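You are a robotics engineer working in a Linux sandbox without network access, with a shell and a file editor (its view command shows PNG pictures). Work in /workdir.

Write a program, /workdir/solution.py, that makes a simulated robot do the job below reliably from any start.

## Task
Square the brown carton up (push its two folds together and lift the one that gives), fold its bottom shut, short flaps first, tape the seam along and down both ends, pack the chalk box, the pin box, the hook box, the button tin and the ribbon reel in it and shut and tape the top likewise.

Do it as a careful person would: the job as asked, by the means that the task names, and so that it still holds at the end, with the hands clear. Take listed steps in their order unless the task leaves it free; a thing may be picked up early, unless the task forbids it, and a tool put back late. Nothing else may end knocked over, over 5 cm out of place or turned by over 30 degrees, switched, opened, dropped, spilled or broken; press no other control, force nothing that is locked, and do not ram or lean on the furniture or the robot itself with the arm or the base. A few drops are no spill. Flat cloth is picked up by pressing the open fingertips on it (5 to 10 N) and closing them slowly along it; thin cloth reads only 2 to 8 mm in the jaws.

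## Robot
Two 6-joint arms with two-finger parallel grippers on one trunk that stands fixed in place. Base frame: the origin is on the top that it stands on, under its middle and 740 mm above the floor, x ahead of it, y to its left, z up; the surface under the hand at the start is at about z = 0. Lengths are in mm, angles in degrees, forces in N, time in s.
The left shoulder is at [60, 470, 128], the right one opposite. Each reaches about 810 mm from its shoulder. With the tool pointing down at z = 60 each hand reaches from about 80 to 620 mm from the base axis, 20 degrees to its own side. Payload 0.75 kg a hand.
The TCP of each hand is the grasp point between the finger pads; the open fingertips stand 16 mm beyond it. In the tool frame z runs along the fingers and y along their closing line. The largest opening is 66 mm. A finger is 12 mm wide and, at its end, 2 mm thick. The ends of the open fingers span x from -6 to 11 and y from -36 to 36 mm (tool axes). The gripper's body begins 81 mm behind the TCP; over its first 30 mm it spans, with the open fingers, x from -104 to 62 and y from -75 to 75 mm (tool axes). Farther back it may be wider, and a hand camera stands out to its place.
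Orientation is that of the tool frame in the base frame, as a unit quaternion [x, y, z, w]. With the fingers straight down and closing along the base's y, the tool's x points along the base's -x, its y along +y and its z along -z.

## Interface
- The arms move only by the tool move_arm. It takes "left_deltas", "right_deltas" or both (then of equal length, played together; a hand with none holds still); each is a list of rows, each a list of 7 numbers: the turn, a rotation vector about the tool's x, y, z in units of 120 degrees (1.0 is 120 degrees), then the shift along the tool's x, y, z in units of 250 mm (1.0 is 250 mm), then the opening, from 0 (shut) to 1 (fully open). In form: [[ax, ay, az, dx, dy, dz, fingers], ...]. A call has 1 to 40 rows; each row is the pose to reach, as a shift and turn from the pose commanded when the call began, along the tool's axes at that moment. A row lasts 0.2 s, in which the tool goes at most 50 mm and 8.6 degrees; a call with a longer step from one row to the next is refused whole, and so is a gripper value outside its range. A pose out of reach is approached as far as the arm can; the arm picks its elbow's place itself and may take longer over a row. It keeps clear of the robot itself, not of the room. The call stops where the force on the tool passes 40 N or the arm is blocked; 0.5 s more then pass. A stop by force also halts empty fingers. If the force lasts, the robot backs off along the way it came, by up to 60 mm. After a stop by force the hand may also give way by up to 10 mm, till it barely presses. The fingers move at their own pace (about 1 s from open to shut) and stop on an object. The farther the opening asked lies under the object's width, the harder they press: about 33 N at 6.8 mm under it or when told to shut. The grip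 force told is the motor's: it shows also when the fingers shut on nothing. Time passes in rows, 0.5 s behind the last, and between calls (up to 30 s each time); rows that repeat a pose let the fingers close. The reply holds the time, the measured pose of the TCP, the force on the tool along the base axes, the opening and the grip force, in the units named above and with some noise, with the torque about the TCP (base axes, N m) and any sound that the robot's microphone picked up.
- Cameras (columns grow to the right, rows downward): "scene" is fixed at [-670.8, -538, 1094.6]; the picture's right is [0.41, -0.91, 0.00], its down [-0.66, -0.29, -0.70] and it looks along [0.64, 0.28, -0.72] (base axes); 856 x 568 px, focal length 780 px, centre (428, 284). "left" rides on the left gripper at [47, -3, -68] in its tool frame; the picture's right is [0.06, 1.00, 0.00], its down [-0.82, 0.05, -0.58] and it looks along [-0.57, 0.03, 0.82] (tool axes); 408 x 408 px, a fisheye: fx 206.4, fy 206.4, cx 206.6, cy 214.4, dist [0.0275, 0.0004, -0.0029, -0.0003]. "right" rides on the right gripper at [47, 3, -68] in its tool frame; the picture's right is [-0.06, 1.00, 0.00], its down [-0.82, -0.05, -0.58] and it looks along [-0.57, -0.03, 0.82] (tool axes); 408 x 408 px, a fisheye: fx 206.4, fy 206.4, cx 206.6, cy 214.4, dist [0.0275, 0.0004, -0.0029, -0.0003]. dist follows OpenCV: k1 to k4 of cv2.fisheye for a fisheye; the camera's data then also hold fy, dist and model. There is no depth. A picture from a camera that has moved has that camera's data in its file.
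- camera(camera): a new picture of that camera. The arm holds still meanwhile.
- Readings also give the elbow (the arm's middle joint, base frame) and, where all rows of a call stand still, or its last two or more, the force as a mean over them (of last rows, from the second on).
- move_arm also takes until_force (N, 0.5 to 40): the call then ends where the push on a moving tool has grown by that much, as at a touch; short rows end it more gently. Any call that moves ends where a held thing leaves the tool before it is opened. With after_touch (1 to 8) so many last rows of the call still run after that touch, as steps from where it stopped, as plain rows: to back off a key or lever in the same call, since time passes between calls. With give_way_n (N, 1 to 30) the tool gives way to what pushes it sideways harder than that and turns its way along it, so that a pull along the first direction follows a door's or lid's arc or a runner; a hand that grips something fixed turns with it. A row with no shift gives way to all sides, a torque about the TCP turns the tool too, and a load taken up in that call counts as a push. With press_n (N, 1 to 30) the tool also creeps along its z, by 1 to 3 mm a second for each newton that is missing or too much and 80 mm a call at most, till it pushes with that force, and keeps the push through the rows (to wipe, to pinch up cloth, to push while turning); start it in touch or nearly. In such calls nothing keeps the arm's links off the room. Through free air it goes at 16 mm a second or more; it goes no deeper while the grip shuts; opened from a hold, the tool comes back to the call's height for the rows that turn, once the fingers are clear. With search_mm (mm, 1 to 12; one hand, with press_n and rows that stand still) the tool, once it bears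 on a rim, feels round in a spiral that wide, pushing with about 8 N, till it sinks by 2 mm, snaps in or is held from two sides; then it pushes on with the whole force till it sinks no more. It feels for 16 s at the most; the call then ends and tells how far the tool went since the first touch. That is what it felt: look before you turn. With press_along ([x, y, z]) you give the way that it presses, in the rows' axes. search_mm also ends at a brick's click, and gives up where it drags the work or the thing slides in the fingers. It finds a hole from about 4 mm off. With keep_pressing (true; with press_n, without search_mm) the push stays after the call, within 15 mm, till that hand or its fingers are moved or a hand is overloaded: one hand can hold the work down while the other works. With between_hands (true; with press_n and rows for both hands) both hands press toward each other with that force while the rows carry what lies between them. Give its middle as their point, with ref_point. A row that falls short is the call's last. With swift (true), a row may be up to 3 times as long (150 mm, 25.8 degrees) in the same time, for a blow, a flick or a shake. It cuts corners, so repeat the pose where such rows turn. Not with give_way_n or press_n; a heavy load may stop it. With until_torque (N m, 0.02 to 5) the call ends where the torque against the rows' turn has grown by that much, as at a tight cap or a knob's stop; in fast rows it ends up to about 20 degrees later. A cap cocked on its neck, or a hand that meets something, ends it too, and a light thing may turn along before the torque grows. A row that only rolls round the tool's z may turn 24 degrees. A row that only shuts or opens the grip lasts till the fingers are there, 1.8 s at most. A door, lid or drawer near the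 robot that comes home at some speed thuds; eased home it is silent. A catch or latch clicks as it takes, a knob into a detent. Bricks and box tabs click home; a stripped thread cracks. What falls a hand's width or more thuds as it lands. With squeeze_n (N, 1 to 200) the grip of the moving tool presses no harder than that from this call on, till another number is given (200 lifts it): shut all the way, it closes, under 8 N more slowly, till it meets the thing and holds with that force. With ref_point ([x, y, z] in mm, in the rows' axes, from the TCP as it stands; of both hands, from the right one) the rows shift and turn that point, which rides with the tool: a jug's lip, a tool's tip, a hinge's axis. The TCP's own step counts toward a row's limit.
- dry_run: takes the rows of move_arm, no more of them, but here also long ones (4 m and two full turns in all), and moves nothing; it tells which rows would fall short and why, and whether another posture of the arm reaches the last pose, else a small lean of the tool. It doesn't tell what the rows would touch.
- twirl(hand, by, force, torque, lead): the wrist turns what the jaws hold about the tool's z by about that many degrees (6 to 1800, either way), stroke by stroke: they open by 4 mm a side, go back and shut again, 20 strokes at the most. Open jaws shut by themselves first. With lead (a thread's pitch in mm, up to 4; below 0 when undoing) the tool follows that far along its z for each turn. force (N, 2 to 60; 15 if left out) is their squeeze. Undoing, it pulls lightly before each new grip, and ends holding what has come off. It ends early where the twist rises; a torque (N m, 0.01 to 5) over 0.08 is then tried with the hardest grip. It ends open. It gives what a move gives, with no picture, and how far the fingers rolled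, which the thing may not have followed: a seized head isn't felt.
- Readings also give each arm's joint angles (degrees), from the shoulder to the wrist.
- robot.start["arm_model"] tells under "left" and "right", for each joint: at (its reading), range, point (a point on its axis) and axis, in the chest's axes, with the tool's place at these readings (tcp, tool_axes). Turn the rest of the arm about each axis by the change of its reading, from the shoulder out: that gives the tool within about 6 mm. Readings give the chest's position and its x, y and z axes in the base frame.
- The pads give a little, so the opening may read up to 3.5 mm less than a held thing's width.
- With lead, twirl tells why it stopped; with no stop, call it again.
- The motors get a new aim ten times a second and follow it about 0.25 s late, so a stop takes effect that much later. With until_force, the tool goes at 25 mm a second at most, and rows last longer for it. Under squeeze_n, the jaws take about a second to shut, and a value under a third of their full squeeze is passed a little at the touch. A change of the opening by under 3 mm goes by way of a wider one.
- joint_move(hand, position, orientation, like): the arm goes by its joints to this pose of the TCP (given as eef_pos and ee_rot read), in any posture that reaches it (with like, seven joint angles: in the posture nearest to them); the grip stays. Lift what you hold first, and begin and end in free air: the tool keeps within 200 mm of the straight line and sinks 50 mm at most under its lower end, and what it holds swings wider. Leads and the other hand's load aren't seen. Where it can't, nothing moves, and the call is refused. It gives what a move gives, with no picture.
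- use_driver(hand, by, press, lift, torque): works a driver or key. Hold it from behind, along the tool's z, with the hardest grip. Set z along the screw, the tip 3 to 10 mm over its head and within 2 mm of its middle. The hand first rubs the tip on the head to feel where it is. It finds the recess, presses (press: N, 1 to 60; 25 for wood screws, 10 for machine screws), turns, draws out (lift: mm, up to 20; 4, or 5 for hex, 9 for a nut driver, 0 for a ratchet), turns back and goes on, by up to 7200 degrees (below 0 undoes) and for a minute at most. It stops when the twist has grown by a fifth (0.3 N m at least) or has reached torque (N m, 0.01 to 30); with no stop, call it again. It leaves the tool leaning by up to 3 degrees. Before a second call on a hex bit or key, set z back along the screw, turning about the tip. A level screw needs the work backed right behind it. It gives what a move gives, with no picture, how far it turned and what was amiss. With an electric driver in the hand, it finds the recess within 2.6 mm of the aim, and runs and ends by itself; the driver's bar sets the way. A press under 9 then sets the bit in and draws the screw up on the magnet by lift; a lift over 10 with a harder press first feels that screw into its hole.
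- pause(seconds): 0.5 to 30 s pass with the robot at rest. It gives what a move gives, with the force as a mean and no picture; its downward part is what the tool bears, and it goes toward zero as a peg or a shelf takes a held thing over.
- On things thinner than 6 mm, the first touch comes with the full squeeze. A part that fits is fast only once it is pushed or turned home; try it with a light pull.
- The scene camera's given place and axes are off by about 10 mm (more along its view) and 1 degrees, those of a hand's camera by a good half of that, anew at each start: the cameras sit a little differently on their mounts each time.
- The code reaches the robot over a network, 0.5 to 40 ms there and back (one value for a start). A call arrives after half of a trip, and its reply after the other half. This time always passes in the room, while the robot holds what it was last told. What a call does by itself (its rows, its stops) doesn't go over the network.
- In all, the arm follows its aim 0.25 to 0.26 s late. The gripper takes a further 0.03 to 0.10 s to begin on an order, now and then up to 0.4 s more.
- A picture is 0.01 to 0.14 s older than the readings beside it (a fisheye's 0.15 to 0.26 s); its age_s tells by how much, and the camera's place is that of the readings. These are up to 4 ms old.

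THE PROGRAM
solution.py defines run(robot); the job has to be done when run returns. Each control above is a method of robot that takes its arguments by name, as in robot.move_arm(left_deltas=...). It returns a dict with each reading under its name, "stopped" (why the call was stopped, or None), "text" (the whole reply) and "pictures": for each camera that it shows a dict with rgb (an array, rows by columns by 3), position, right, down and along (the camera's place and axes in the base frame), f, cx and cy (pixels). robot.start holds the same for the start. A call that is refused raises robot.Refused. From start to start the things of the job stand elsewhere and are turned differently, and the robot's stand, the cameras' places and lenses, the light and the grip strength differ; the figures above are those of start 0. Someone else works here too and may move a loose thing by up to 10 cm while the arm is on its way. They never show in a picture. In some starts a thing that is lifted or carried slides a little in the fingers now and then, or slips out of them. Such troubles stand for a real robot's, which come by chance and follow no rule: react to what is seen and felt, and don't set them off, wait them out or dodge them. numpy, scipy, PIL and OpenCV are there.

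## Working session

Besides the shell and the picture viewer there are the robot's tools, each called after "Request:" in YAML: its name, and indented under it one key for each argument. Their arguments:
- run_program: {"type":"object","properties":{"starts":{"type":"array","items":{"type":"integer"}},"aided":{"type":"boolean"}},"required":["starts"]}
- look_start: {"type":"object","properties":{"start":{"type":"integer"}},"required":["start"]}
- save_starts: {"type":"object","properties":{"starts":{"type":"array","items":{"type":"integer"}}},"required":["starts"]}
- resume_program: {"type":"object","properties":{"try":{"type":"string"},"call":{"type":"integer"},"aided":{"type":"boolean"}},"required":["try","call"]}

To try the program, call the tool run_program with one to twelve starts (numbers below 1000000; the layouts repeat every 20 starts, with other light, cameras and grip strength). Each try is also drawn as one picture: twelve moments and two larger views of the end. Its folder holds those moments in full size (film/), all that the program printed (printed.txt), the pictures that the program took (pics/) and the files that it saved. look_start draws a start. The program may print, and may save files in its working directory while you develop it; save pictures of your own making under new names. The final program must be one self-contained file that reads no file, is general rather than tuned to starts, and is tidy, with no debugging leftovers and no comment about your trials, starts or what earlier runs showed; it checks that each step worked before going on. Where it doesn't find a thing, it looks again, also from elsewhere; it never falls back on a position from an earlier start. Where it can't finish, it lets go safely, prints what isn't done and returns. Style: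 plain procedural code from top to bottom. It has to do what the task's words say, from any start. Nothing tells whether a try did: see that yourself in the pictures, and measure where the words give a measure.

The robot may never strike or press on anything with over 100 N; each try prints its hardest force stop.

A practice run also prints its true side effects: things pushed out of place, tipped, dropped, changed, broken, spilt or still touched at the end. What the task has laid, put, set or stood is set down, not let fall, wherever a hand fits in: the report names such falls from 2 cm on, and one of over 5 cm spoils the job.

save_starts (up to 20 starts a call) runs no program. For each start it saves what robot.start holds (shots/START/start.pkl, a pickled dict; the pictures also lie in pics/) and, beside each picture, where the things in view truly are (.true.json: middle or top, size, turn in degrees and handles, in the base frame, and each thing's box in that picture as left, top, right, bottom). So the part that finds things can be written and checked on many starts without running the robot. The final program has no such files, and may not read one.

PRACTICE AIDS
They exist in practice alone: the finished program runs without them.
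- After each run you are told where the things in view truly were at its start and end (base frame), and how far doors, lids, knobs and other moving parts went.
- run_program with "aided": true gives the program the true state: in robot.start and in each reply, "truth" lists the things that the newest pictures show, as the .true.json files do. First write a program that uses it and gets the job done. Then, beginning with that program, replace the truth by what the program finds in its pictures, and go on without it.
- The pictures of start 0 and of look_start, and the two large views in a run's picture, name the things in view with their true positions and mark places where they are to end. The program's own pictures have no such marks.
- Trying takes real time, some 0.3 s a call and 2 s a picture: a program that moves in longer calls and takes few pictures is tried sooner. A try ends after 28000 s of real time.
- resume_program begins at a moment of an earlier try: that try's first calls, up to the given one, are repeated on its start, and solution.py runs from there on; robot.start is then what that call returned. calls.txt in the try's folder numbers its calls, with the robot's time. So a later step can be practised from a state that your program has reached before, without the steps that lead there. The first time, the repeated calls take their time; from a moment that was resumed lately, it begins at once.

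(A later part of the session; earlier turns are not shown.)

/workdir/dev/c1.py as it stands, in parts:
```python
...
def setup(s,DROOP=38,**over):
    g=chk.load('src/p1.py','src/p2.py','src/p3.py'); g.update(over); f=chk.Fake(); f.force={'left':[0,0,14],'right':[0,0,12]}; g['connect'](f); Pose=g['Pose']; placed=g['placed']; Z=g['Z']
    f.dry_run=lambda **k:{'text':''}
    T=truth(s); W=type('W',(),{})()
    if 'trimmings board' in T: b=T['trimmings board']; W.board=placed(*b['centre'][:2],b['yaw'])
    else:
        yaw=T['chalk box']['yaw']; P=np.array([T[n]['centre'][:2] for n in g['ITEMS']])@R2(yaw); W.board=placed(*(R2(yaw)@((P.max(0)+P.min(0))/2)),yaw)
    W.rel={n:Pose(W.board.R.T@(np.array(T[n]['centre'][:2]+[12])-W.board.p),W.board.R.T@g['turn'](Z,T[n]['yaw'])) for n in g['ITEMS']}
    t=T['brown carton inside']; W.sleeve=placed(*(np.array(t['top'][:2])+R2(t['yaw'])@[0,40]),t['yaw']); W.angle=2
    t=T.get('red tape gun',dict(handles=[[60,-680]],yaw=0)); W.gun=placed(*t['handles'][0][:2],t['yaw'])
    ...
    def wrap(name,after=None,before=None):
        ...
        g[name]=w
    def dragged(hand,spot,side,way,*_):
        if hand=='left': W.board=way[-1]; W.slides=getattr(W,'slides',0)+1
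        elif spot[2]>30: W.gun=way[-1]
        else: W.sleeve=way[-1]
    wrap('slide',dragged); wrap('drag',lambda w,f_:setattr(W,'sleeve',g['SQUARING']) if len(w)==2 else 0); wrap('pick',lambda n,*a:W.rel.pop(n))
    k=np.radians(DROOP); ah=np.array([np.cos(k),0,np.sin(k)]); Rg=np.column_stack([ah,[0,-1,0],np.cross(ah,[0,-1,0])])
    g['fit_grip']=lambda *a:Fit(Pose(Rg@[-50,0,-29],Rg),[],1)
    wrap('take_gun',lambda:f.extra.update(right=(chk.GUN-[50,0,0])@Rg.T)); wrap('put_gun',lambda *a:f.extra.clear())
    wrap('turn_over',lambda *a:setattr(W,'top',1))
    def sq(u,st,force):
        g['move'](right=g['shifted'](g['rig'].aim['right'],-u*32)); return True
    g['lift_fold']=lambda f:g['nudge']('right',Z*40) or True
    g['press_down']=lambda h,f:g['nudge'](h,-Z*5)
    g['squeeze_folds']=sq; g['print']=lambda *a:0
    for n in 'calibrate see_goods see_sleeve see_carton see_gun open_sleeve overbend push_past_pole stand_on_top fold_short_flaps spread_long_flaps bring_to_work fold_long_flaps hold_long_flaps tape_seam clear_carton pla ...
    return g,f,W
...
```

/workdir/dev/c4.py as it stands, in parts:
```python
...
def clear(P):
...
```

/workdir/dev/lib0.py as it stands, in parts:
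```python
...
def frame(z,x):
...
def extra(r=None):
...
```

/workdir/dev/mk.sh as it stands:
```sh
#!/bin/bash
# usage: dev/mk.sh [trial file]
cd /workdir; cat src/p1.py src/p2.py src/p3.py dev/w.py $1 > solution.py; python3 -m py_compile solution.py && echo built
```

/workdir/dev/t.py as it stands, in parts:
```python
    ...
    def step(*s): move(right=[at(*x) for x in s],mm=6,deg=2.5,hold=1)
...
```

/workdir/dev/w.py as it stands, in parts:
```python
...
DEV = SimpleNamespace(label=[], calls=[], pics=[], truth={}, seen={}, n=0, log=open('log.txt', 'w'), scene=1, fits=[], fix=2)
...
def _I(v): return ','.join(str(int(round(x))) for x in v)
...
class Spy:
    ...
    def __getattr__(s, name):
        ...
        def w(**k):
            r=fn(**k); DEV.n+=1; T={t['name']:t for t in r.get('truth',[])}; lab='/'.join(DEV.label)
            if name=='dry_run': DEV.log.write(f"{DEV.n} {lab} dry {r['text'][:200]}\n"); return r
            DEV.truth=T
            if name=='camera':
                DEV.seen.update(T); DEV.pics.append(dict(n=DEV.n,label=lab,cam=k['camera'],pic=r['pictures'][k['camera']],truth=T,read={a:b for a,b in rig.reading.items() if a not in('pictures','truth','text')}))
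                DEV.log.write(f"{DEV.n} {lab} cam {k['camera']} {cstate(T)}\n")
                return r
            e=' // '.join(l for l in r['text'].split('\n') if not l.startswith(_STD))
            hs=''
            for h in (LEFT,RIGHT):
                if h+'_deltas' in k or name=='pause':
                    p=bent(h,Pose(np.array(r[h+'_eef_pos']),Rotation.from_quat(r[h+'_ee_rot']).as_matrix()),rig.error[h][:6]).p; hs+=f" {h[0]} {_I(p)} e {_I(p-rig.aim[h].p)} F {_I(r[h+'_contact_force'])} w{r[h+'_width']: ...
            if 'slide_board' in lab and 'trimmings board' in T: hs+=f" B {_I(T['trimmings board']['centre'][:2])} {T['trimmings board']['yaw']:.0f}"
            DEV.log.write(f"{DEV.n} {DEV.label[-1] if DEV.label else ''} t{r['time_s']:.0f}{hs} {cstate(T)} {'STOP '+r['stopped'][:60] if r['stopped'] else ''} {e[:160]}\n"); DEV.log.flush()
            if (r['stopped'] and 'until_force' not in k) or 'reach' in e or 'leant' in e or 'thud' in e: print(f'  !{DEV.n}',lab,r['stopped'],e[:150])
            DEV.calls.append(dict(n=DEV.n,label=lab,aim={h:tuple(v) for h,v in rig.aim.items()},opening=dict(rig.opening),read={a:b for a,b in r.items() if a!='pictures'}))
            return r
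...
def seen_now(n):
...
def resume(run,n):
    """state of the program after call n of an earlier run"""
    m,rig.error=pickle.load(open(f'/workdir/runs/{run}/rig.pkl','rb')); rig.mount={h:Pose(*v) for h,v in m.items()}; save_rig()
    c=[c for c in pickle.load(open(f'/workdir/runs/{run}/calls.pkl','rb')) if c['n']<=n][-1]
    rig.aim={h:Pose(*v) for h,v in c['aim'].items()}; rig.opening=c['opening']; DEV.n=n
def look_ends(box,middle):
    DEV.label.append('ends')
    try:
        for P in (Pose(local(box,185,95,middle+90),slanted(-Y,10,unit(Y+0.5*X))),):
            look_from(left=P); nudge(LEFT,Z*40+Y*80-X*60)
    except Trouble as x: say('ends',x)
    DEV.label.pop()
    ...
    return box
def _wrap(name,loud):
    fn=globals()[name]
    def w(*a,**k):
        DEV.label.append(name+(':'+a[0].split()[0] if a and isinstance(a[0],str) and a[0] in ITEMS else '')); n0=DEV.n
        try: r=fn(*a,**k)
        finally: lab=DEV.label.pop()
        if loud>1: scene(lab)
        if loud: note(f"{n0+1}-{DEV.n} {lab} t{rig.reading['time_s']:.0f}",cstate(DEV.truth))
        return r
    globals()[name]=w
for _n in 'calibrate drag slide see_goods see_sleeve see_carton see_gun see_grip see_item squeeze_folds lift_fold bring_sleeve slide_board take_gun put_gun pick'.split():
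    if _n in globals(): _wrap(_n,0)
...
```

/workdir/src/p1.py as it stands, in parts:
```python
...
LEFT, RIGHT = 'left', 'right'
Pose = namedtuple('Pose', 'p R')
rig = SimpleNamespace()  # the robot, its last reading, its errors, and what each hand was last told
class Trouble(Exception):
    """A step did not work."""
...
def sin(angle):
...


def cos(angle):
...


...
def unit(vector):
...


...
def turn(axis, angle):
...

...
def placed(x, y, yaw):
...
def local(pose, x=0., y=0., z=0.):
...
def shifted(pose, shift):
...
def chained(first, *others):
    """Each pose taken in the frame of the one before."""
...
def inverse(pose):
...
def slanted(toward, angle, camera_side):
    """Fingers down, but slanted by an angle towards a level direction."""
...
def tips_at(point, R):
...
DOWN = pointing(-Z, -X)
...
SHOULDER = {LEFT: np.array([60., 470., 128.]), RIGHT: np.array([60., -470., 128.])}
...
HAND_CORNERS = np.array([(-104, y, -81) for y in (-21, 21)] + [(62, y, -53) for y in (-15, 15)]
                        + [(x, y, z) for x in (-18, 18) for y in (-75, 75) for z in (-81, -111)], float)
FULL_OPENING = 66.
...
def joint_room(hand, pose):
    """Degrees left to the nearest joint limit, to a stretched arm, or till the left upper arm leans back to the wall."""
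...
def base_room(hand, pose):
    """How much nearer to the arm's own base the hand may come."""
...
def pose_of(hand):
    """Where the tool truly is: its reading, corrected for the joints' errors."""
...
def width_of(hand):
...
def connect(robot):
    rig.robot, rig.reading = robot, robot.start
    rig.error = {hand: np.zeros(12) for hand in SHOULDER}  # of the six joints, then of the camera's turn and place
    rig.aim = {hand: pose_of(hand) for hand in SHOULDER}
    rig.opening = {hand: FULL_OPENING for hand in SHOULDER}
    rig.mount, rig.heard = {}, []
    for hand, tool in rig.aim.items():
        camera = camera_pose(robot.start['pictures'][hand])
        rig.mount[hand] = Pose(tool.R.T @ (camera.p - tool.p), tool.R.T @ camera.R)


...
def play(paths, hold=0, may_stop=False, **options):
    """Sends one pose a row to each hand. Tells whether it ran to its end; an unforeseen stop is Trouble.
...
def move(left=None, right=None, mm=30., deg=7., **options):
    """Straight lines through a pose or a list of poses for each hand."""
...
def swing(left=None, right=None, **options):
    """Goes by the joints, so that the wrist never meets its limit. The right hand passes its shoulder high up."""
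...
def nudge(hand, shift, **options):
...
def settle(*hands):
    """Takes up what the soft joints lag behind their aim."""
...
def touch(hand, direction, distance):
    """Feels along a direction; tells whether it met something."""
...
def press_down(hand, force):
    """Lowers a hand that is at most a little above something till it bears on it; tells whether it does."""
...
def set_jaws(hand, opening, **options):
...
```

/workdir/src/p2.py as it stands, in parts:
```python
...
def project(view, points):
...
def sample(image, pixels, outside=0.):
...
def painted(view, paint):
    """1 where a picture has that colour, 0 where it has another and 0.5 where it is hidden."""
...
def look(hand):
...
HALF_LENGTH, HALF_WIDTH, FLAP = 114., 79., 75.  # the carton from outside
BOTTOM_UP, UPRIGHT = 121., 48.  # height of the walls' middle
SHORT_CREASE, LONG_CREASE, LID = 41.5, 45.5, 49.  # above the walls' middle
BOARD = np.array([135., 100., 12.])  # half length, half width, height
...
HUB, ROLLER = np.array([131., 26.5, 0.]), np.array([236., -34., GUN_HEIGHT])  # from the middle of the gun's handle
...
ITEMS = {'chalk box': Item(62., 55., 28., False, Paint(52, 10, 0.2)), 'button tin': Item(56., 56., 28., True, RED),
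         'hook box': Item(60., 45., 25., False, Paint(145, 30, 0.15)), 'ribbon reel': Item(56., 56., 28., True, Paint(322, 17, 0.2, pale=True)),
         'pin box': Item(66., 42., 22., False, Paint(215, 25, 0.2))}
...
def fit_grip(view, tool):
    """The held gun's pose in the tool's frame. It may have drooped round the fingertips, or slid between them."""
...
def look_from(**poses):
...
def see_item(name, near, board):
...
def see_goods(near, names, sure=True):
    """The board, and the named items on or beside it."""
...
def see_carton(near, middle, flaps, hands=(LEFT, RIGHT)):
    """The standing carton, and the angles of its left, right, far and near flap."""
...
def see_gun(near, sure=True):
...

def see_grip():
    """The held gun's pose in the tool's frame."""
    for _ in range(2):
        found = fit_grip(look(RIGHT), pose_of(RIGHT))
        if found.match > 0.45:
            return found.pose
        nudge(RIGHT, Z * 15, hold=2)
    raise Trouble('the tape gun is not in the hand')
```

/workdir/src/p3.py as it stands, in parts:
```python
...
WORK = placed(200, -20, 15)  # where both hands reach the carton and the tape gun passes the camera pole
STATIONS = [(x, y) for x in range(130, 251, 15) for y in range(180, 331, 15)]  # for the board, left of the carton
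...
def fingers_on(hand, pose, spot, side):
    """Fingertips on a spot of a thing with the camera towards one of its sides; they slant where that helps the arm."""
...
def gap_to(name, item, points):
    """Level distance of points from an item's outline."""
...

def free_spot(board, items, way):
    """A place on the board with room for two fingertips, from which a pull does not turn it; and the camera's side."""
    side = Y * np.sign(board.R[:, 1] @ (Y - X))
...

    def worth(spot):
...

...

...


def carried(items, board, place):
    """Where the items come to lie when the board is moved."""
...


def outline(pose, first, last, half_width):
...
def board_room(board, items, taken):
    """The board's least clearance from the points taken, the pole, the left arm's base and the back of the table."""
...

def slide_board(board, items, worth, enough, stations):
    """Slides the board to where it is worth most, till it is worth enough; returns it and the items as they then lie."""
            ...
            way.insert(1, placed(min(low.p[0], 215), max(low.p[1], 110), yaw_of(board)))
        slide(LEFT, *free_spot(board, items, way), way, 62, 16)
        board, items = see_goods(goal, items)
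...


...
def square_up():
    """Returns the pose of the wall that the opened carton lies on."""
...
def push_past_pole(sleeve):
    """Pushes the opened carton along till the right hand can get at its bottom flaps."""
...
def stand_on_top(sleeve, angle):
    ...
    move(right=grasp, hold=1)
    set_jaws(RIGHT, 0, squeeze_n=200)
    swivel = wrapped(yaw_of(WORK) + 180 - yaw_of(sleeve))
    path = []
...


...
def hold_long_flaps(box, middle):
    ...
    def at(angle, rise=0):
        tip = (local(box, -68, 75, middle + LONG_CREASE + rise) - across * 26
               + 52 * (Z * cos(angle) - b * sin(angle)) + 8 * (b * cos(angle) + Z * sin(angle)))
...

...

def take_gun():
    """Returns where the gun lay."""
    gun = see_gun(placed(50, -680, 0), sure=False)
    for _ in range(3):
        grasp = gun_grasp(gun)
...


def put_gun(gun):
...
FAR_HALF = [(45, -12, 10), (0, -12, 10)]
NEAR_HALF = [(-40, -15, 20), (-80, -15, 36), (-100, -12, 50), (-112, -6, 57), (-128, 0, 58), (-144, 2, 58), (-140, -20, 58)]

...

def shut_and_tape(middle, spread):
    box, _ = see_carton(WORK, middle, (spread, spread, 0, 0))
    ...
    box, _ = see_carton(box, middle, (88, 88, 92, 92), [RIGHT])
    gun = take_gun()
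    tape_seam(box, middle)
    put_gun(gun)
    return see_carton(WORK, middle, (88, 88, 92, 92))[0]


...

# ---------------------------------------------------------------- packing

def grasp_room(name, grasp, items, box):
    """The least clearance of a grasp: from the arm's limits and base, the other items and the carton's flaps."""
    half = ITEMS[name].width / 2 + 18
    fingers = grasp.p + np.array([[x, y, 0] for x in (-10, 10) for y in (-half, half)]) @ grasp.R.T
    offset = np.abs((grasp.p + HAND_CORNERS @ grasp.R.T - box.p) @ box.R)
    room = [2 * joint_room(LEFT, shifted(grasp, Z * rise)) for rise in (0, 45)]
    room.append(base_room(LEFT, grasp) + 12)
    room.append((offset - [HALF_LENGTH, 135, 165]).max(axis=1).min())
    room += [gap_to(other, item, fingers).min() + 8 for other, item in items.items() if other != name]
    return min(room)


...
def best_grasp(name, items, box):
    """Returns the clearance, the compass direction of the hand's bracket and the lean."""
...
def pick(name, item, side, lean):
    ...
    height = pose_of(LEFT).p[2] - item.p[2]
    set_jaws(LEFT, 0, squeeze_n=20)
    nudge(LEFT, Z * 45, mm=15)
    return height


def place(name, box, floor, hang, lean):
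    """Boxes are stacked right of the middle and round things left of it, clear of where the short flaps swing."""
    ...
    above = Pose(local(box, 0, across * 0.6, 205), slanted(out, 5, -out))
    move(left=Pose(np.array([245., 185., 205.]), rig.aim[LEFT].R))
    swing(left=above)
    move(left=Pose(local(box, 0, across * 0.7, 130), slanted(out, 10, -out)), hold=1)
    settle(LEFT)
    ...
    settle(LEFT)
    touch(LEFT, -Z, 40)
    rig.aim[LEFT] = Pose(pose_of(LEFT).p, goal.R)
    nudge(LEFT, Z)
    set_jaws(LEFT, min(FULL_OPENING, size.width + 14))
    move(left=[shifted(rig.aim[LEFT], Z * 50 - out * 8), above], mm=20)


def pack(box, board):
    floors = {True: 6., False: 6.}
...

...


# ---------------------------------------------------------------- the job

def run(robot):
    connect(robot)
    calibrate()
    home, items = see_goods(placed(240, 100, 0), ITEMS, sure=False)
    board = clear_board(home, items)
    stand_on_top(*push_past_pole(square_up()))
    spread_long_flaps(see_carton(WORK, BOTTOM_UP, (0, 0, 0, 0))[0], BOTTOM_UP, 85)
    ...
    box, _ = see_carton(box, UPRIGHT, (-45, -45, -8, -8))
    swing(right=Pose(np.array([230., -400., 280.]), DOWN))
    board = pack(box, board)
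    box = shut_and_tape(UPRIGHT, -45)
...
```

```bash
cd /workdir && export OMP_NUM_THREADS=1; rm -rf dev/src_v4; cp -r src dev/src_v4; python3 - <<'E'
import re
def sub(f,old,new):
    s=open(f).read(); assert s.count(old)==1,(s.count(old),old); open(f,'w').write(s.replace(old,new))
def cut(f,first,last,new):
    s=open(f).read(); i=s.index(first); j=s.index(last,i) if last else len(s); open(f,'w').write(s[:i]+new+s[j:])
p1,p2,p3='src/p1.py','src/p2.py','src/p3.py'
sub(p1,"    rig.mount, rig.heard = {}, []\n","    rig.mount, rig.heard = {}, []\n    rig.taken = {}  # for a hand that carries something, the pose in which it took it\n")
open(p1,'a').write('''

def grip(hand, name, width, force):
    """Shuts the jaws on a thing that is to be carried."""
    set_jaws(hand, 0, squeeze_n=force)
    if not -6 < width_of(hand) - width < 8:
        raise Trouble(f'the hand has not got the {name}')
    rig.taken[hand] = Pose(pose_of(hand).p, rig.aim[hand].R)


def put_back(hand):
    grasp = rig.taken[hand]
    swing(**{hand: shifted(grasp, Z * 190)})
    move(**{hand: shifted(grasp, Z * 70)}, hold=1)
    settle(hand)
    move(**{hand: grasp}, mm=8, hold=1, may_stop=True)
    settle(hand)
    set_jaws(hand, min(FULL_OPENING, width_of(hand) + 32))
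    del rig.taken[hand]
    nudge(hand, Z * 120)


def withdraw():
    """Frees both hands and lifts them. What they carry goes back where it lay."""
    rig.taken = {hand: grasp for hand, grasp in rig.taken.items() if width_of(hand) > 12}
    for hand in SHOULDER:
        rig.aim[hand] = pose_of(hand)
        if hand not in rig.taken:
            rig.opening[hand] = min(FULL_OPENING, width_of(hand) + 14)
    play({hand: [rig.aim[hand]] for hand in SHOULDER}, hold=3, may_stop=True)
    move(**{hand: shifted(aim, Z * np.clip(230 - aim.p[2], 110 if hand in rig.taken else 20, 200)) for hand, aim in rig.aim.items()},
         mm=20, may_stop=True)
    for hand in list(rig.taken):
        put_back(hand)


def retried(step, *arguments):
    """Runs a step that begins with a look, and again after Trouble."""
    for _ in range(3):
        try:
            return step(*arguments)
        except Trouble as trouble:
            print(f'Trying again, as {trouble}.')
            withdraw()
    return step(*arguments)
''')
cut(p2,"def see_grip():",None,'''def see_grip(known=None):
    """The held gun's pose in the tool's frame."""
    for _ in range(3):
        found = fit_grip(look(RIGHT), pose_of(RIGHT))
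        if found.match > 0.55:
            return found.pose
        if known and width_of(RIGHT) > 15:
            return known
        nudge(RIGHT, Z * 15, hold=2)
    raise Trouble('the tape gun is not in the hand')


def lies_in(box, name):
    """Whether an item's colour shows inside the carton."""
    view, = look_from(left=Pose(local(box, 0, 10, 215), slanted(-box.R[:, 1], 8, box.R[:, 1])))
    grid = box.p + np.array([[x, y, 55] for x in range(-104, 105, 4) for y in range(-72, 73, 4)]) @ box.R.T
    return (sample(painted(view, ITEMS[name].paint._replace(pale=False)), project(view, grid)) > 0.7).sum() > 15
''')
# board slides keep clear of the carton's flaps
cut(p3,"def free_spot(","def carried(",'''def flap_room(pose, box):
    """How far the hand's body is from the open carton."""
    return (np.abs((pose.p + HAND_CORNERS @ pose.R.T - box.p) @ box.R) - [HALF_LENGTH, 140, 168]).max(axis=1).min()


def free_spot(board, items, way, box):
    """A place on the board with room for two fingertips, from which a pull does not turn it; and the camera's side."""
    travel = board.R.T @ (way[-1].p - board.p)

    def worth(spot):
        tips = spot + np.outer([-32, 32], X)
        room = [(BOARD[:2] - np.abs(tips[:, :2])).min() + 10, 24]
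        room += [gap_to(name, item, board.p + tips @ board.R.T).min() for name, item in items.items()]
        return min(room) - 0.001 * abs(np.cross(spot, travel)[2]) - 0.01 * np.linalg.norm(spot[:2])

    def arm_room(spot, side):
        poses = [fingers_on(LEFT, pose, spot, side) for pose in way]
        room = [min(2 * joint_room(LEFT, shifted(pose, Z * 70)) - 6, base_room(LEFT, pose)) for pose in poses]
        return min(0, *room, *[0.5 * flap_room(pose, box) - 5 for pose in poses if box]) + 0.5 * board.R[:, 1] @ (Y - X) * side[1]

    spots = sorted((np.array([x, y, BOARD[2]]) for x in range(-100, 101, 10) for y in range(-70, 71, 5)), key=worth)
    return max(((spot, side) for spot in spots[-150:] for side in (Y, -Y)), key=lambda choice: worth(choice[0]) + arm_room(*choice))


''')
sub(p3,"def slide_board(board, items, worth, enough, stations):","def slide_board(board, items, worth, enough, stations, box=None):")
sub(p3,"*free_spot(board, items, way)","*free_spot(board, items, way, box)")
sub(p3,"""    offset = np.abs((grasp.p + HAND_CORNERS @ grasp.R.T - box.p) @ box.R)
""","")
sub(p3,"""    room.append(base_room(LEFT, grasp) + 12)
    room.append((offset - [HALF_LENGTH, 135, 165]).max(axis=1).min())
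""","""    room += [base_room(LEFT, grasp) + 12, flap_room(grasp, box) + 4]
""")
# gun
sub(p3,'''def take_gun():
    """Returns where the gun lay."""
    gun = see_gun(placed(50, -680, 0), sure=False)
''','''def take_gun():
    """Returns its pose in the tool's frame. A gun too near the arm's base is first slid outwards."""
    gun = see_gun(placed(50, -680, 0), sure=False)
''')
cut(p3,"    set_jaws(RIGHT, 0, squeeze_n=200)\n    nudge(RIGHT, Z * 150, mm=15)","def shut_and_tape(",'''    grip(RIGHT, 'tape gun', 23, 200)
    nudge(RIGHT, Z * 150, mm=15)
    held = see_grip()
    nudge(RIGHT, Z * 120)
    return held


# the roller's aim: along the seam, over the lid, and how far the gun leans towards its way. The aim lies
# inside the carton; the arm's give turns that into the pressure that makes the tape stick.
NEAR_HALF = [(-40, -15, 20), (-80, -15, 36), (-100, -12, 50), (-112, -6, 57), (-128, 0, 58), (-144, 2, 58), (-140, -20, 58)]


def tape_seam(box, middle, held):
    """Up the far end, along the seam and down the near end. Tells whether the tape was heard to come off on each."""
    a, b = box.R[:, 0], box.R[:, 1]
    lid, trim = shifted(box, Z * (middle + LID)), np.zeros(3)

    def at(along, height, lean):
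        aim = Pose(local(lid, along, 0, height) + lid.R @ trim, turn(b, -lean) @ np.column_stack([-Z, a, -b]))
        return chained(aim, inverse(Pose(local(held, *ROLLER), held.R)))

    def roller():
        return (local(chained(pose_of(RIGHT), held), *ROLLER) - lid.p) @ lid.R

    def roll(*steps):
        trim[1] = np.clip(trim[1] - 0.5 * roller()[1], -15, 15)
        move(right=[at(*step) for step in steps], mm=6, deg=2.5, hold=1)

    def roll_to(height, way, step):
        """Shifts the aim up or down till the roller, which lags, has truly got to a height."""
        for _ in range(8):
            missing = (height - roller()[2]) * way
            if missing < 2:
                return
            trim[2] += way * min(missing + 2, 15)
            roll(step)
        raise Trouble('the roller does not follow the carton')

    def rips():
        count = rig.heard.count('rip')
        rig.heard.clear()
        return count

    entry = shifted(at(60, 150, 30), -Y * 230)
    swing(right=entry)
    press_down(LEFT, 16)
    move(right=[at(150, 40, 28), at(156, -5, 22), at(148, START + 8, 16)], hold=2)
    held = see_grip(held)
    trim[2] = np.clip(START - roller()[2], -8, 20)
    rips()
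    roll((134, START + 8, 12))
    roll((105, START + 8, 6))
    roll((86, START + 8, 5))
    roll_to(-8, 1, (88, START + 8, 5))
    far_end = rips()
    roll_to(10, 1, (102, START + 8, 5))
    roll((96, START + 6, 7))
    trim[2] = 0
    roll((90, -2, 10))
    roll((45, -10, 10), (0, -12, 10))
    back = b * cos(30) + a * sin(30)
    side_hold = tips_at(local(lid, -20, 58, 3), slanted(-back, 48, back))
    lifted = Pose(pose_of(LEFT).p + Z * 35, rig.aim[LEFT].R)
    rig.opening[LEFT] = 30
    move(left=[lifted, shifted(lifted, b * 90), shifted(side_hold, Z * 40), shifted(side_hold, Z * 15)])
    settle(LEFT)
    move(left=shifted(side_hold, -Z * 22), mm=8, hold=1)
    held = see_grip(held)
    roll(*NEAR_HALF[:2])
    roll(*NEAR_HALF[2:])
    seam = rips()
    held = see_grip(held)
    trim[2] = np.clip(-22 - roller()[2], -15, 15) * 0.8
    roll((-124, -18, 58), (-110, -11, 58), (-98, -4, 58), (-88, 0, 58))
    roll_to(-48, -1, (-88, 0, 58))
    for lean in range(54, 28, -4):
        roll((-88, 3, lean))
        if 'snap' in rig.heard:
            break
    near_end = rips()
    nudge(RIGHT, -a * 55 - b * 15, mm=10)
    nudge(RIGHT, Z * 90 - b * 70, mm=15)
    lifted = shifted(rig.aim[LEFT], Z * 50)
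    move(left=[lifted, shifted(lifted, Z * 50 + X * 80 + Y * 40)])
    swing(right=entry)
    print('rips', START, far_end, seam, near_end)
    return far_end > 0 and seam > 4 and near_end > 0


''')
sub(p3,"""    gun = take_gun()
    tape_seam(box, middle)
    put_gun(gun)
""","""    tape_seam(box, middle, take_gun())
    put_back(RIGHT)
""")
sub(p3,"    set_jaws(LEFT, 0, squeeze_n=20)\n","    grip(LEFT, name, size.width, 20)\n")
sub(p3,"""    move(left=Pose(np.array([245., 185., 205.]), rig.aim[LEFT].R))
    swing(left=above)
""","""    swing(left=above)
""")
sub(p3,"    nudge(LEFT, Z * 45, mm=15)\n    return height","    nudge(LEFT, Z * 45, mm=15)\n    move(left=Pose(np.array([245., 185., 205.]), grasp.R))\n    return height")
sub(p3,"    touch(LEFT, -Z, 40)\n","    touch(LEFT, -Z, 22 + floor + 10)\n")
sub(p3,"    set_jaws(LEFT, min(FULL_OPENING, size.width + 14))\n","    set_jaws(LEFT, min(FULL_OPENING, size.width + 14))\n    del rig.taken[LEFT]\n")
cut(p3,"def pack(box, board):","# ---------------------------------------------------------------- the job",'''def pack_item(name, others, bench):
    """The bench remembers the board, the carton, how high each stack in it is, and what has been picked up."""
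    size, box = ITEMS[name], bench.box
    taken = outline(box, -HALF_LENGTH, HALF_LENGTH, HALF_WIDTH + 10)

    def worth(place, items):
        room = min(25, board_room(place, items, taken))
        return room if room < 3 else min(room + 10, best_grasp(name, items, box)[0])

    if name in bench.picked and lies_in(box, name):
        return
    bench.board, items = slide_board(*see_goods(bench.board, [name] + others), worth, 8, STATIONS, box)
    items[name] = see_item(name, items[name], bench.board)
    _, side, lean = best_grasp(name, items, box)
    hang = pick(name, items[name], side, lean)
    bench.picked.add(name)
    bench.box, _ = see_carton(box, UPRIGHT, (-50, -50, -5, -5), [RIGHT])
    swing(right=OUT_OF_THE_WAY)
    place(name, bench.box, bench.floors[size.round], hang, lean)
    if not lies_in(bench.box, name):
        raise Trouble(f'the {name} is not in the carton')
    bench.floors[size.round] += size.height


def pack(box, board):
    bench = SimpleNamespace(box=box, board=board, floors={True: 6., False: 6.}, picked=set())
    swing(right=OUT_OF_THE_WAY)
    for count, name in enumerate(ITEMS):
        retried(pack_item, name, list(ITEMS)[count + 1:], bench)
    return bench.board


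''')
sub(p3,"    swing(right=Pose(np.array([230., -400., 280.]), DOWN))\n","")
sub(p3,"# ---------------------------------------------------------------- packing\n","# ---------------------------------------------------------------- packing\n\nOUT_OF_THE_WAY = Pose(np.array([230., -400., 280.]), DOWN)  # for the right hand\n\n")
sub(p3,"NEAR_HALF = [","START = -45\nNEAR_HALF = [")
sub(p3,"push_past_pole(square_up())","push_past_pole(retried(square_up))")
E
grep -n "grip\b" src/p3.py | head -20
```

```text
136:def turning_grip(way):
164:                  RIGHT: turning_grip(way)}, 10)
286:    grip = pointing([-sin(35) * cos(12), cos(35) * cos(12), -sin(12)], X)
287:    grasp = Pose(centre + sleeve.R @ hold, sleeve.R @ grip)
300:        path.append(Pose(point + R @ hold, R @ turn(X, min(12, tipped / 5)) @ grip))
459:    grip(RIGHT, 'tape gun', 23, 200)
461:    held = see_grip()
507:    held = see_grip(held)
527:    held = see_grip(held)
531:    held = see_grip(held)
659:    grip(LEFT, name, size.width, 20)
```

```bash
cd /workdir && export OMP_NUM_THREADS=1; grep "stand_on_top" runs/062_start3[138]/log.txt | cut -c1-170 | awk 'NR%1==0' | head -24; python3 - <<'E'
def sub(f,old,new,n=1):
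    s=open(f).read(); assert s.count(old)==n,(s.count(old),old); open(f,'w').write(s.replace(old,new))
def cut(f,first,last,new):
    s=open(f).read(); i=s.index(first); j=s.index(last,i) if last else len(s); open(f,'w').write(s[:i]+new+s[j:])
p1,p2,p3='src/p1.py','src/p2.py','src/p3.py'
sub(p1,"def grip(hand","def take_hold(hand"); sub(p3,"    grip(RIGHT,","    take_hold(RIGHT,"); sub(p3,"    grip(LEFT,","    take_hold(LEFT,")
open(p2,'a').write('''

def end_views(box, middle):
    """The far end as the left hand sees it, and the near end as the right one does."""
    far = Pose(local(box, 185, 95, middle + 90), slanted(-Y, 10, unit(Y + 0.5 * X)))
    near = Pose(local(box, -225, -85, middle + 90), slanted(Y, 10, -unit(Y + 0.5 * X)))
    swing(left=shifted(far, Z * 90 - X * 40 + Y * 40), right=shifted(near, Z * 90 + X * 60 - Y * 50))
    views = look_from(left=far, right=near)
    swing(left=shifted(far, Z * 90 - X * 40 + Y * 40), right=shifted(near, Z * 90 + X * 60 - Y * 50))
    return views
''')
sub(p3,"    return see_carton(WORK, middle, (88, 88, 92, 92))[0]\n","    box, _ = see_carton(WORK, middle, (88, 88, 92, 92))\n    end_views(box, middle)\n    return box\n")
w='dev/w.py'
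cut(w,"def look_ends(","def _wrap(",'''_lies_in=lies_in
def lies_in(box,name):
    r=_lies_in(box,name); t=seen_now(1).get(name); q=None if t is None else (np.array(t['centre'])-box.p)@box.R
    true=q is not None and abs(q[0])<110 and abs(q[1])<75
    (note if r==true else say)(f'  {DEV.n} lies_in {name} {r} true {true}',None if q is None else _I(q),None if t is None else t.get('yaw'),t and t.get('foot_top_z'))
    return true if DEV.fix and rig.robot.start.get('truth') else r
''')
sub(w,"take_gun put_gun pick'","take_gun put_back pick end_views withdraw lies_in'")
sub(w,"def run(robot):\n    try:\n","def run(robot):\n    global START\n    START=(-35,-45,-55)[int(abs(robot.start['right_eef_pos'][0])*10)%3]\n    try:\n")
sub(w,"rig.opening=c['opening']; DEV.n=n","rig.opening=c['opening']; DEV.n=n; rig.taken={h:Pose(*v) for h,v in c.get('taken',{}).items()}")
sub(w,"opening=dict(rig.opening),","opening=dict(rig.opening),taken={h:tuple(v) for h,v in rig.taken.items()},")
c='dev/c1.py'
sub(c,"wrap('take_gun',lambda:f.extra.update(right=(chk.GUN-[50,0,0])@Rg.T)); wrap('put_gun',lambda *a:f.extra.clear())",
"""def th(hand,*a):
        g['set_jaws'](hand,0); g['rig'].taken[hand]=g['rig'].aim[hand]; f.g[hand]=22
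        if hand=='right': f.extra.update(right=(chk.GUN-[50,0,0])@Rg.T)
    g['take_hold']=th; wrap('take_gun'); wrap('put_back',lambda *a:f.extra.clear())
    li=g['lies_in']; g['sample']=lambda *a:np.ones(99); g['painted']=g['project']=lambda *a:0; wrap('lies_in'); wrap('end_views')""")
E
(python3 dev/c1.py 7 39 & python3 dev/c1.py 15 39 > /tmp/c15.txt 2>&1; wait; cat /tmp/c15.txt) 2>&1 | cut -c1-220
```

```text
runs/062_start31/log.txt:138 stand_on_top t239 r -69,-208,209 e 0,-1,1 F -1,0,1 w66 | in 85,-127,79 yaw -122.0   
runs/062_start31/log.txt:139 stand_on_top t240 r -68,-171,159 e 2,-3,1 F 2,-1,1 w66 | in 85,-127,79 yaw -122.0   
runs/062_start31/log.txt:140 stand_on_top t241 r -70,-166,157 e -1,1,0 F 2,-2,1 w66 | in 85,-127,79 yaw -122.0   
runs/062_start31/log.txt:141 stand_on_top t242 r -3,-159,138 e -2,4,-5 F -3,2,-2 w66 | in 85,-127,79 yaw -122.0 lW=67  
runs/062_start31/log.txt:142 stand_on_top t245 r -3,-160,142 e -2,4,-1 F -2,1,2 w3 | in 96,-111,79 yaw -124.0 bB=-8  
runs/062_start31/log.txt:143 stand_on_top t250 r 198,-102,233 e -2,-2,-7 F 1,-3,-2 w2 | in 218,-18,169 yaw -164.0 lW=78  
runs/062_start31/log.txt:144 stand_on_top t251 r 201,-100,242 e 0,0,2 F 0,-3,-3 w2 | in 224,-16,178 yaw -166.0   
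runs/062_start31/log.txt:145 stand_on_top t253 r 201,-98,227 e 0,2,7 F 0,0,0 w2 | in 224,-13,164 yaw -166.0   
runs/062_start31/log.txt:146 stand_on_top t255 r 201,-97,225 e 0,2,5 F 0,0,1 w41 | c 207,-16,122 yaw 10 v 1,0,-100 lW=78  
runs/062_start31/log.txt:147 stand_on_top t256 r 201,-96,288 e 0,3,-2 F 0,-1,-2 w41 | c 207,-16,122 yaw 10 v 1,0,-100 lW=78  
runs/062_start31/log.txt:148 scenestand_on_top cam scene c 207,-16,122 yaw 10 v 1,0,-100 lW=78
runs/062_start31/log.txt:>> 138-148 stand_on_top t256 c 207,-16,122 yaw 10 v 1,0,-100 lW=78
runs/062_start33/log.txt:144 stand_on_top t241 r -75,-202,213 e -1,-1,5 F 0,1,1 w66 | in 87,-130,79 yaw -124.0   
runs/062_start33/log.txt:145 stand_on_top t242 r -73,-165,165 e 0,-4,6 F 3,-3,1 w66 | in 87,-130,79 yaw -124.0   
runs/062_start33/log.txt:146 stand_on_top t243 r -74,-160,159 e -1,0,0 F 2,-2,1 w66 | in 87,-130,79 yaw -124.0   
runs/062_start33/log.txt:147 stand_on_top t245 r -9,-156,137 e -3,3,-7 F -2,3,-1 w66 | in 87,-130,79 yaw -124.0 lW=68  
runs/062_start33/log.txt:148 stand_on_top t247 r -8,-157,142 e -3,2,-3 F -3,1,1 w3 | bB=-9 lW=56  
runs/062_start33/log.txt:149 stand_on_top t253 r 199,-100,234 e -2,0,-6 F 1,-4,-2 w2 | in 237,-16,167 yaw -164.0 lW=73  
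runs/062_start33/log.txt:150 stand_on_top t254 r 200,-99,240 e -1,0,0 F 0,-3,-3 w2 | in 240,-16,174 yaw -165.0 lW=73  
runs/062_start33/log.txt:151 stand_on_top t255 r 201,-96,228 e 1,3,8 F -1,1,5 w2 | in 242,-12,164 yaw -165.0 lW=73  
runs/062_start33/log.txt:152 stand_on_top t257 r 201,-97,226 e 0,3,6 F 0,1,2 w40 | in 240,-12,161 yaw -165.0 lW=73  
runs/062_start33/log.txt:153 stand_on_top t258 r 201,-98,286 e 0,2,-4 F -1,-1,-2 w40 | in 240,-12,161 yaw -165.0 lW=73  
runs/062_start33/log.txt:154 scenestand_on_top cam scene in 240,-12,161 yaw -165.0 lW=73
runs/062_start33/log.txt:>> 144-154 stand_on_top t258 in 240,-12,161 yaw -165.0 lW=73
calibrate q6 8 l#5[340, 235, 318]
see_goods 
drag wall 14 l#33[159, 259, 98]
see_sleeve q6 9 r#89[139, -112, 379]
 
open_sleeve 
overbend 
push_past_pole 
stand_on_top q6 4 r#96[-66, -173, 220]
see_carton 
spread_long_flaps 
fold_short_flaps 
bring_to_work 
fold_long_flaps 
hold_long_flaps 
see_gun 
take_gun q6 9 r#180[51, -656, 299]
tape_seam q6 9 r#181[61, -659, 301]; hh 8 l#195[108, -11, 198]
put_back 
end_views 
turn_over wall 5 l#235[161, 101, 199]; leaf 11 r#232[222, -128, 190]
see_carton^ wall 8 l#236[159, 96, 210]
spread_long_flaps^ 
see_goods^ 
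pick:chalk box 
place:chalk box 
lies_in^ 
drag^ 
pick:button tin 
place:button tin reach 10 l#309[189, 0, 90]; q6 10 l#309[189, 0, 90]
pick:hook box 
place:hook box 
pick:ribbon reel 
place:ribbon reel 
pick:pin box 
place:pin box 
fold_short_flaps^ 
bring_to_work^ 
fold_long_flaps^ leaf 10 r#429[243, -220, 89]
hold_long_flaps^ pole 5 l#444[116, -40, 95]
see_gun^ 
take_gun^ q6 9 r#455[51, -656, 299]
tape_seam^ q6 9 r#456[61, -659, 301]; pole 3 l#458[116, -40, 90]; hh 8 l#470[108, -11, 125]
end_views^ 
clear_carton^ 
527 1103.3000000000002 4
calibrate q6 8 l#5[340, 235, 318]
see_goods 
drag 
see_sleeve q6 9 r#91[139, -112, 379]
 
open_sleeve 
overbend 
push_past_pole 
stand_on_top q6 4 r#98[-66, -173, 220]
see_carton 
spread_long_flaps 
fold_short_flaps 
bring_to_work 
fold_long_flaps 
hold_long_flaps 
see_gun 
take_gun q6 9 r#182[96, -683, 299]
tape_seam q6 10 r#183[109, -683, 301]; hh 8 l#197[108, -11, 198]
put_back 
end_views 
turn_over wall 5 l#236[161, 101, 199]; leaf 11 r#233[222, -128, 190]
see_carton^ wall 8 l#237[159, 96, 210]
spread_long_flaps^ 
see_goods^ 
pick:chalk box 
place:chalk box 
lies_in^ 
drag^ 
pick:button tin 
place:button tin reach 11 l#310[189, 0, 88]
pick:hook box 
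place:hook box 
pick:ribbon reel 
place:ribbon reel 
pick:pin box 
place:pin box 
fold_short_flaps^ 
bring_to_work^ 
fold_long_flaps^ leaf 10 r#429[243, -220, 89]
hold_long_flaps^ pole 5 l#445[116, -40, 95]
see_gun^ 
take_gun^ q6 9 r#456[96, -683, 299]
tape_seam^ q6 10 r#457[109, -683, 301]; pole 3 l#459[116, -40, 90]; hh 8 l#471[108, -11, 125]
end_views^ 
clear_carton^ 
529 1105.3000000000002 3
```

```bash
cd /workdir && export OMP_NUM_THREADS=1; sed -i 's/local(box, -68, 75, middle + LONG_CREASE + rise)/local(box, -61, 75, middle + LONG_CREASE + rise)/; s/roll((45, -10, 10), (0, -12, 10))/roll((45, -10, 10), (10, -12, 10))/' src/p3.py; dev/mk.sh
```

```text
built
```

Request:
run_program:
  starts: [100,102,105,107,109,111,113,114,115,116,118,119]
  aided: true

```text
start 100: the program ran to its end; ended at 685 s after 368 calls; force stops 0; side effects: pk goods was pushed out of place; picture: runs/066_start100/film.png
truly, at the start (base frame, mm): chalk box middle [176.0, -107.0, 26.0], turned 96.0 degrees; brown carton inside top [117.0, -301.0, 79.0], turned -89.0 degrees; pin box middle [241.0, 87.0, 23.0], turned 104.0 degrees; hook box middle [258.0, -11.0, 25.0], turned 100.0 degrees; button tin middle [143.0, 76.0, 26.0], turned 100.0 degrees; ribbon reel middle [157.0, -15.0, 26.0], turned 90.0 degrees; carton leaflet middle [502.0, -362.0, 133.0], turned -103.0 degrees; brown carton back top flap middle [244.0, -448.0, 11.0], turned to 0.0 degrees (shut 90.0, open 0.0); brown carton front top flap middle [240.0, -298.0, 2.0], turned to 0.0 degrees (shut 90.0, open 0.0); brown carton left top flap middle [236.0, -263.0, 8.0], turned to 0.0 degrees (shut 90.0, open 0.0); brown carton back wall middle [160.0, -450.0, 11.0], turned to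 178.0 degrees (shut 90.0, open 0.0); purple shorts middle [464.0, 284.0, 22.0]; brown carton left wall middle [156.0, -265.0, 8.0], turned to 2.0 degrees (shut 90.0, open 0.0); brown carton back bottom flap middle [76.0, -452.0, 11.0], turned to 0.0 degrees (shut 90.0, open 0.0); brown carton front bottom flap middle [73.0, -302.0, 2.0], turned to 0.0 degrees (shut 90.0, open 0.0); brown carton left bottom flap middle [76.0, -267.0, 8.0], turned to 0.0 degrees (shut 90.0, open 0.0)
truly, at the end (base frame, mm): chalk box middle [170.0, 196.0, 26.0], turned 97.0 degrees; brown carton inside top [-607.0, -436.0, -661.0], turned 73.0 degrees; pin box middle [234.0, 391.0, 23.0], turned 104.0 degrees; hook box middle [252.0, 292.0, 25.0], turned 100.0 degrees; button tin middle [144.0, 361.0, 26.0], turned 110.0 degrees; ribbon reel middle [152.0, 288.0, 26.0], turned 90.0 degrees; trimmings board middle [201.0, 296.0, 6.0], turned 100.0 degrees; thread stand base middle [525.0, -345.0, 638.0], turned -90.0 degrees
truly, parts that move: brown carton back top flap turns from 90 (shut) to 0 (open) degrees: 0 at the start, -1.3 to 3.6 on the way, 1.8 at the end; brown carton front top flap turns from 90 (shut) to 0 (open) degrees: 0 at the start, -2.5 to 1.4 on the way, -1.5 at the end; brown carton left top flap turns from 90 (shut) to 0 (open) degrees: 0 at the start, 0 to 0 on the way, 0 at the end; brown carton back wall turns from 90 (shut) to 0 (open) degrees: 178 at the start, 45 to 178 on the way, 89 at the end; brown carton left wall turns from 90 (shut) to 0 (open) degrees: 2 at the start, 2 to 135 on the way, 89.4 at the end; brown carton back bottom flap turns from 90 (shut) to 0 (open) degrees: 0 at the start, -69.7 to 90.4 on the way, 53 at the end; brown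 carton front bottom flap turns from 90 (shut) to 0 (open) degrees: 0 at the start, -66.2 to 90.4 on the way, 53.7 at the end; brown carton left bottom flap turns from 90 (shut) to 0 (open) degrees: 0 at the start, 0 to 148.1 on the way, 89.2 at the end
  63 item button tin err 9,-3,0 m0.65 BAD
  63 item pin box err 8,-5,-1 m0.80 BAD
  77 item pin box err 8,-4,-1 m0.79 BAD
  179 see carton err 9,11,-1 m0.72 pics 1 val 80 true 85 BAD
  !324 tape_seam None heard: snap, thud, thud
rips -35 3 2 0
  NOT SEEN carton
solution.py:1623: RuntimeWarning: Mean of empty slice.
  A=np.array(A,float);B=np.array(B,float); R=Rotation.align_vectors(B-B.mean(0),A-A.mean(0))[0].as_matrix()
  ret = ret.dtype.type(ret / rcount)
 Y * 50))
    ~~~~~^^^^^^^^^^^^^^^^^^^^^^^^^^^^^^^^^^^^^^^^^^^^^^^^^^^^^^^^^^^^^^^^^^^^^^^^^^^^^^^^^^^^^^^^^^^^
  File "solution.py", line 283, in swing
    paths[LEFT] = joint_path(LEFT, rig.aim[LEFT], left)
                  ~~~~~~~~~~^^^^^^^^^^^^^^^^^^^^^^^^^^^
  File "solution.py", line 273, in joint_path
    raise Trouble('a place is out of reach')
<run_path>.Trouble: a place is out of reach

start 102: the program ran to its end; ended at 553 s after 306 calls; force stops 0; side effects: pk goods was pushed out of place; carton right top is still touched; carton front bottom is still touched; tape gun is still touched; picture: runs/066_start102/film.png
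truly, at the start (base frame, mm): brown carton middle [123.0, -286.0, 2.0], turned -107.0 degrees; chalk box middle [293.0, 206.0, 26.0], turned -94.0 degrees; brown carton inside top [85.0, -275.0, 79.0], turned -107.0 degrees; pin box middle [195.0, 26.0, 23.0], turned -87.0 degrees; hook box middle [195.0, 126.0, 25.0], turned -91.0 degrees; button tin middle [293.0, 20.0, 26.0], turned -90.0 degrees; ribbon reel middle [295.0, 112.0, 26.0], turned -100.0 degrees; trimmings board middle [245.0, 114.0, 6.0], turned -90.0 degrees; carton leaflet middle [460.0, -323.0, 133.0], turned -90.0 degrees; brown carton left top flap middle [210.0, -276.0, 8.0], turned to 0.0 degrees (shut 90.0, open 0.0); brown carton front top flap middle [203.0, -311.0, 2.0], turned to 0.0 degrees (shut 90.0, open 0.0); brown carton back top flap middle [159.0, -454.0, 11.0], turned to 0.0 degrees (shut 90.0, open 0.0); brown carton left wall middle [134.0, -253.0, 8.0], turned to 2.0 degrees (shut 90.0, open 0.0); brown carton left bottom flap middle [57.0, -229.0, 8.0], turned to 0.0 degrees (shut 90.0, open 0.0); brown carton back wall middle [79.0, -430.0, 11.0], turned to 178.0 degrees (shut 90.0, open 0.0); purple shorts middle [464.0, 284.0, 22.0]
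truly, at the end (base frame, mm): brown carton middle [157.0, 30.0, 121.0], turned -169.0 degrees; chalk box middle [221.0, 391.0, 26.0], turned -94.0 degrees; brown carton inside top [171.0, -46.0, 161.0], turned -169.0 degrees; pin box middle [121.0, 212.0, 23.0], turned -87.0 degrees; hook box middle [122.0, 312.0, 25.0], turned -91.0 degrees; button tin middle [219.0, 204.0, 26.0], turned -91.0 degrees; ribbon reel middle [222.0, 296.0, 26.0], turned -101.0 degrees; brown carton front bottom flap middle [164.0, -8.0, 167.0], turned to 90.4 degrees (shut 90.0, open 0.0); red tape gun middle [29.0, -58.0, 242.0], turned 9.0 degrees; brown carton left bottom flap middle [240.0, -31.0, 162.0], turned to 91.5 degrees (shut 90.0, open 0.0); brown carton back bottom flap middle [172.0, -85.0, 168.0], turned to 88.3 degrees (shut 90.0, open 0.0); brown carton right wall middle [58.0, -67.0, 121.0], turned to 87.4 degrees (shut 90.0, open 0.0); brown carton right bottom flap middle [96.0, -61.0, 162.0], turned to 91.2 degrees (shut 90.0, open 0.0); brown carton left wall middle [278.0, -26.0, 121.0], turned to 87.4 degrees (shut 90.0, open 0.0); brown carton front top flap middle [157.0, 32.0, 38.0], turned to -3.3 degrees (shut 90.0, open 0.0); brown carton right top flap middle [61.0, -66.0, 42.0], turned to 5.2 degrees (shut 90.0, open 0.0)
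truly, parts that move: brown carton left top flap turns from 90 (shut) to 0 (open) degrees: 0 at the start, 0 to 0 on the way, 0 at the end; brown carton front top flap turns from 90 (shut) to 0 (open) degrees: 0 at the start, -3.3 to 2.2 on the way, -3.3 at the end; brown carton back top flap turns from 90 (shut) to 0 (open) degrees: 0 at the start, -0.7 to 4.3 on the way, 4.3 at the end; brown carton left wall turns from 90 (shut) to 0 (open) degrees: 2 at the start, 2 to 135 on the way, 87.4 at the end; brown carton left bottom flap turns from 90 (shut) to 0 (open) degrees: 0 at the start, 0 to 151.1 on the way, 91.5 at the end; brown carton back wall turns from 90 (shut) to 0 (open) degrees: 178 at the start, 45 to 178 on the way, 87.8 at the end; brown carton front bottom flap turns from 90 (shut) to 0 (open) degrees: 0 at the start, -69.7 to 90.4 on the way, 90.4 at the end; brown carton back bottom flap turns from 90 (shut) to 0 (open) degrees: 0 at the start, -63.1 to 90.4 on the way, 88.3 at the end
  !306 tape_seam stopped in row 4 (right hand): the arm was blocked; the commanded pose is now the measured one 
, hold=1)
    ~~~~^^^^^^^^^^^^^^^^^^^^^^^^^^^^^^^^^^^^^^^^^^^^^^^^^^^^^^^^^^^^
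  File "solution.py", line 267, in move
    return play(in_steps(ways, mm, deg), **options)
  File "solution.py", line 248, in play
    raise Trouble('the arm was stopped: ' + stopped)
<run_path>.Trouble: the arm was stopped: stopped in row 4 (right hand): the arm was blocked; the commanded pose is now the measured one

start 105: the program ran to its end; ended at 367 s after 197 calls; force stops 1, the hardest at 40 N; side effects: pk goods was pushed out of place; carton front bottom is still touched; picture: runs/066_start105/film.png
truly, at the start (base frame, mm): chalk box middle [364.0, -40.0, 26.0], turned 179.0 degrees; brown carton inside top [83.0, -274.0, 79.0], turned -66.0 degrees; pin box middle [180.0, 50.0, 23.0], turned -174.0 degrees; hook box middle [280.0, 55.0, 25.0], turned -178.0 degrees; button tin middle [178.0, -48.0, 26.0], turned -178.0 degrees; ribbon reel middle [270.0, -46.0, 26.0], turned 172.0 degrees; brown carton back top flap middle [257.0, -361.0, 11.0], turned to 0.0 degrees (shut 90.0, open 0.0); brown carton back wall middle [180.0, -395.0, 11.0], turned to 178.0 degrees (shut 90.0, open 0.0); carton leaflet middle [475.0, -335.0, 133.0], turned -94.0 degrees; brown carton front top flap middle [196.0, -224.0, 2.0], turned to 0.0 degrees (shut 90.0, open 0.0); brown carton back bottom flap middle [104.0, -429.0, 11.0], turned to 0.0 degrees (shut 90.0, open 0.0); purple shorts middle [464.0, 284.0, 22.0]; brown carton left top flap middle [178.0, -194.0, 8.0], turned to 0.0 degrees (shut 90.0, open 0.0); brown carton left wall middle [105.0, -226.0, 8.0], turned to 2.0 degrees (shut 90.0, open 0.0); brown carton front bottom flap middle [43.0, -292.0, 2.0], turned to 0.0 degrees (shut 90.0, open 0.0); brown carton left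 bottom flap middle [32.0, -259.0, 8.0], turned to 0.0 degrees (shut 90.0, open 0.0)
truly, at the end (base frame, mm): brown carton middle [105.0, -117.0, 24.0], turned -123.0 degrees; chalk box middle [217.0, 196.0, 26.0], turned 169.0 degrees; pin box middle [51.0, 317.0, 23.0], turned 176.0 degrees; hook box middle [150.0, 311.0, 25.0], turned 178.0 degrees; button tin middle [33.0, 220.0, 26.0], turned 173.0 degrees; ribbon reel middle [124.0, 206.0, 26.0], turned 163.0 degrees; brown carton back bottom flap middle [52.0, -107.0, 192.0], turned to -0.8 degrees (shut 90.0, open 0.0); brown carton back wall middle [121.0, -152.0, 173.0], turned to 98.0 degrees (shut 90.0, open 0.0); brown carton right bottom flap middle [-13.0, -186.0, 115.0], turned to 0.2 degrees (shut 90.0, open 0.0); brown carton right wall middle [52.0, -228.0, 99.0], turned to 82.0 degrees (shut 90.0, open 0.0); brown carton back top flap middle [190.0, -196.0, 155.0], turned to 0.4 degrees (shut 90.0, open 0.0); brown carton left bottom flap middle [108.0, 2.0, 116.0], turned to -0.0 degrees (shut 90.0, open 0.0); brown carton front bottom flap middle [36.0, -73.0, 43.0], turned to 1.2 degrees (shut 90.0, open 0.0); trimmings board middle [132.0, 256.0, 6.0], turned 173.0 degrees; brown carton left wall middle [173.0, -40.0, 99.0], turned to 82.0 degrees (shut 90.0, open 0.0); brown carton right top flap middle [118.0, -271.0, 82.0], turned to -0.1 degrees (shut 90.0, open 0.0)
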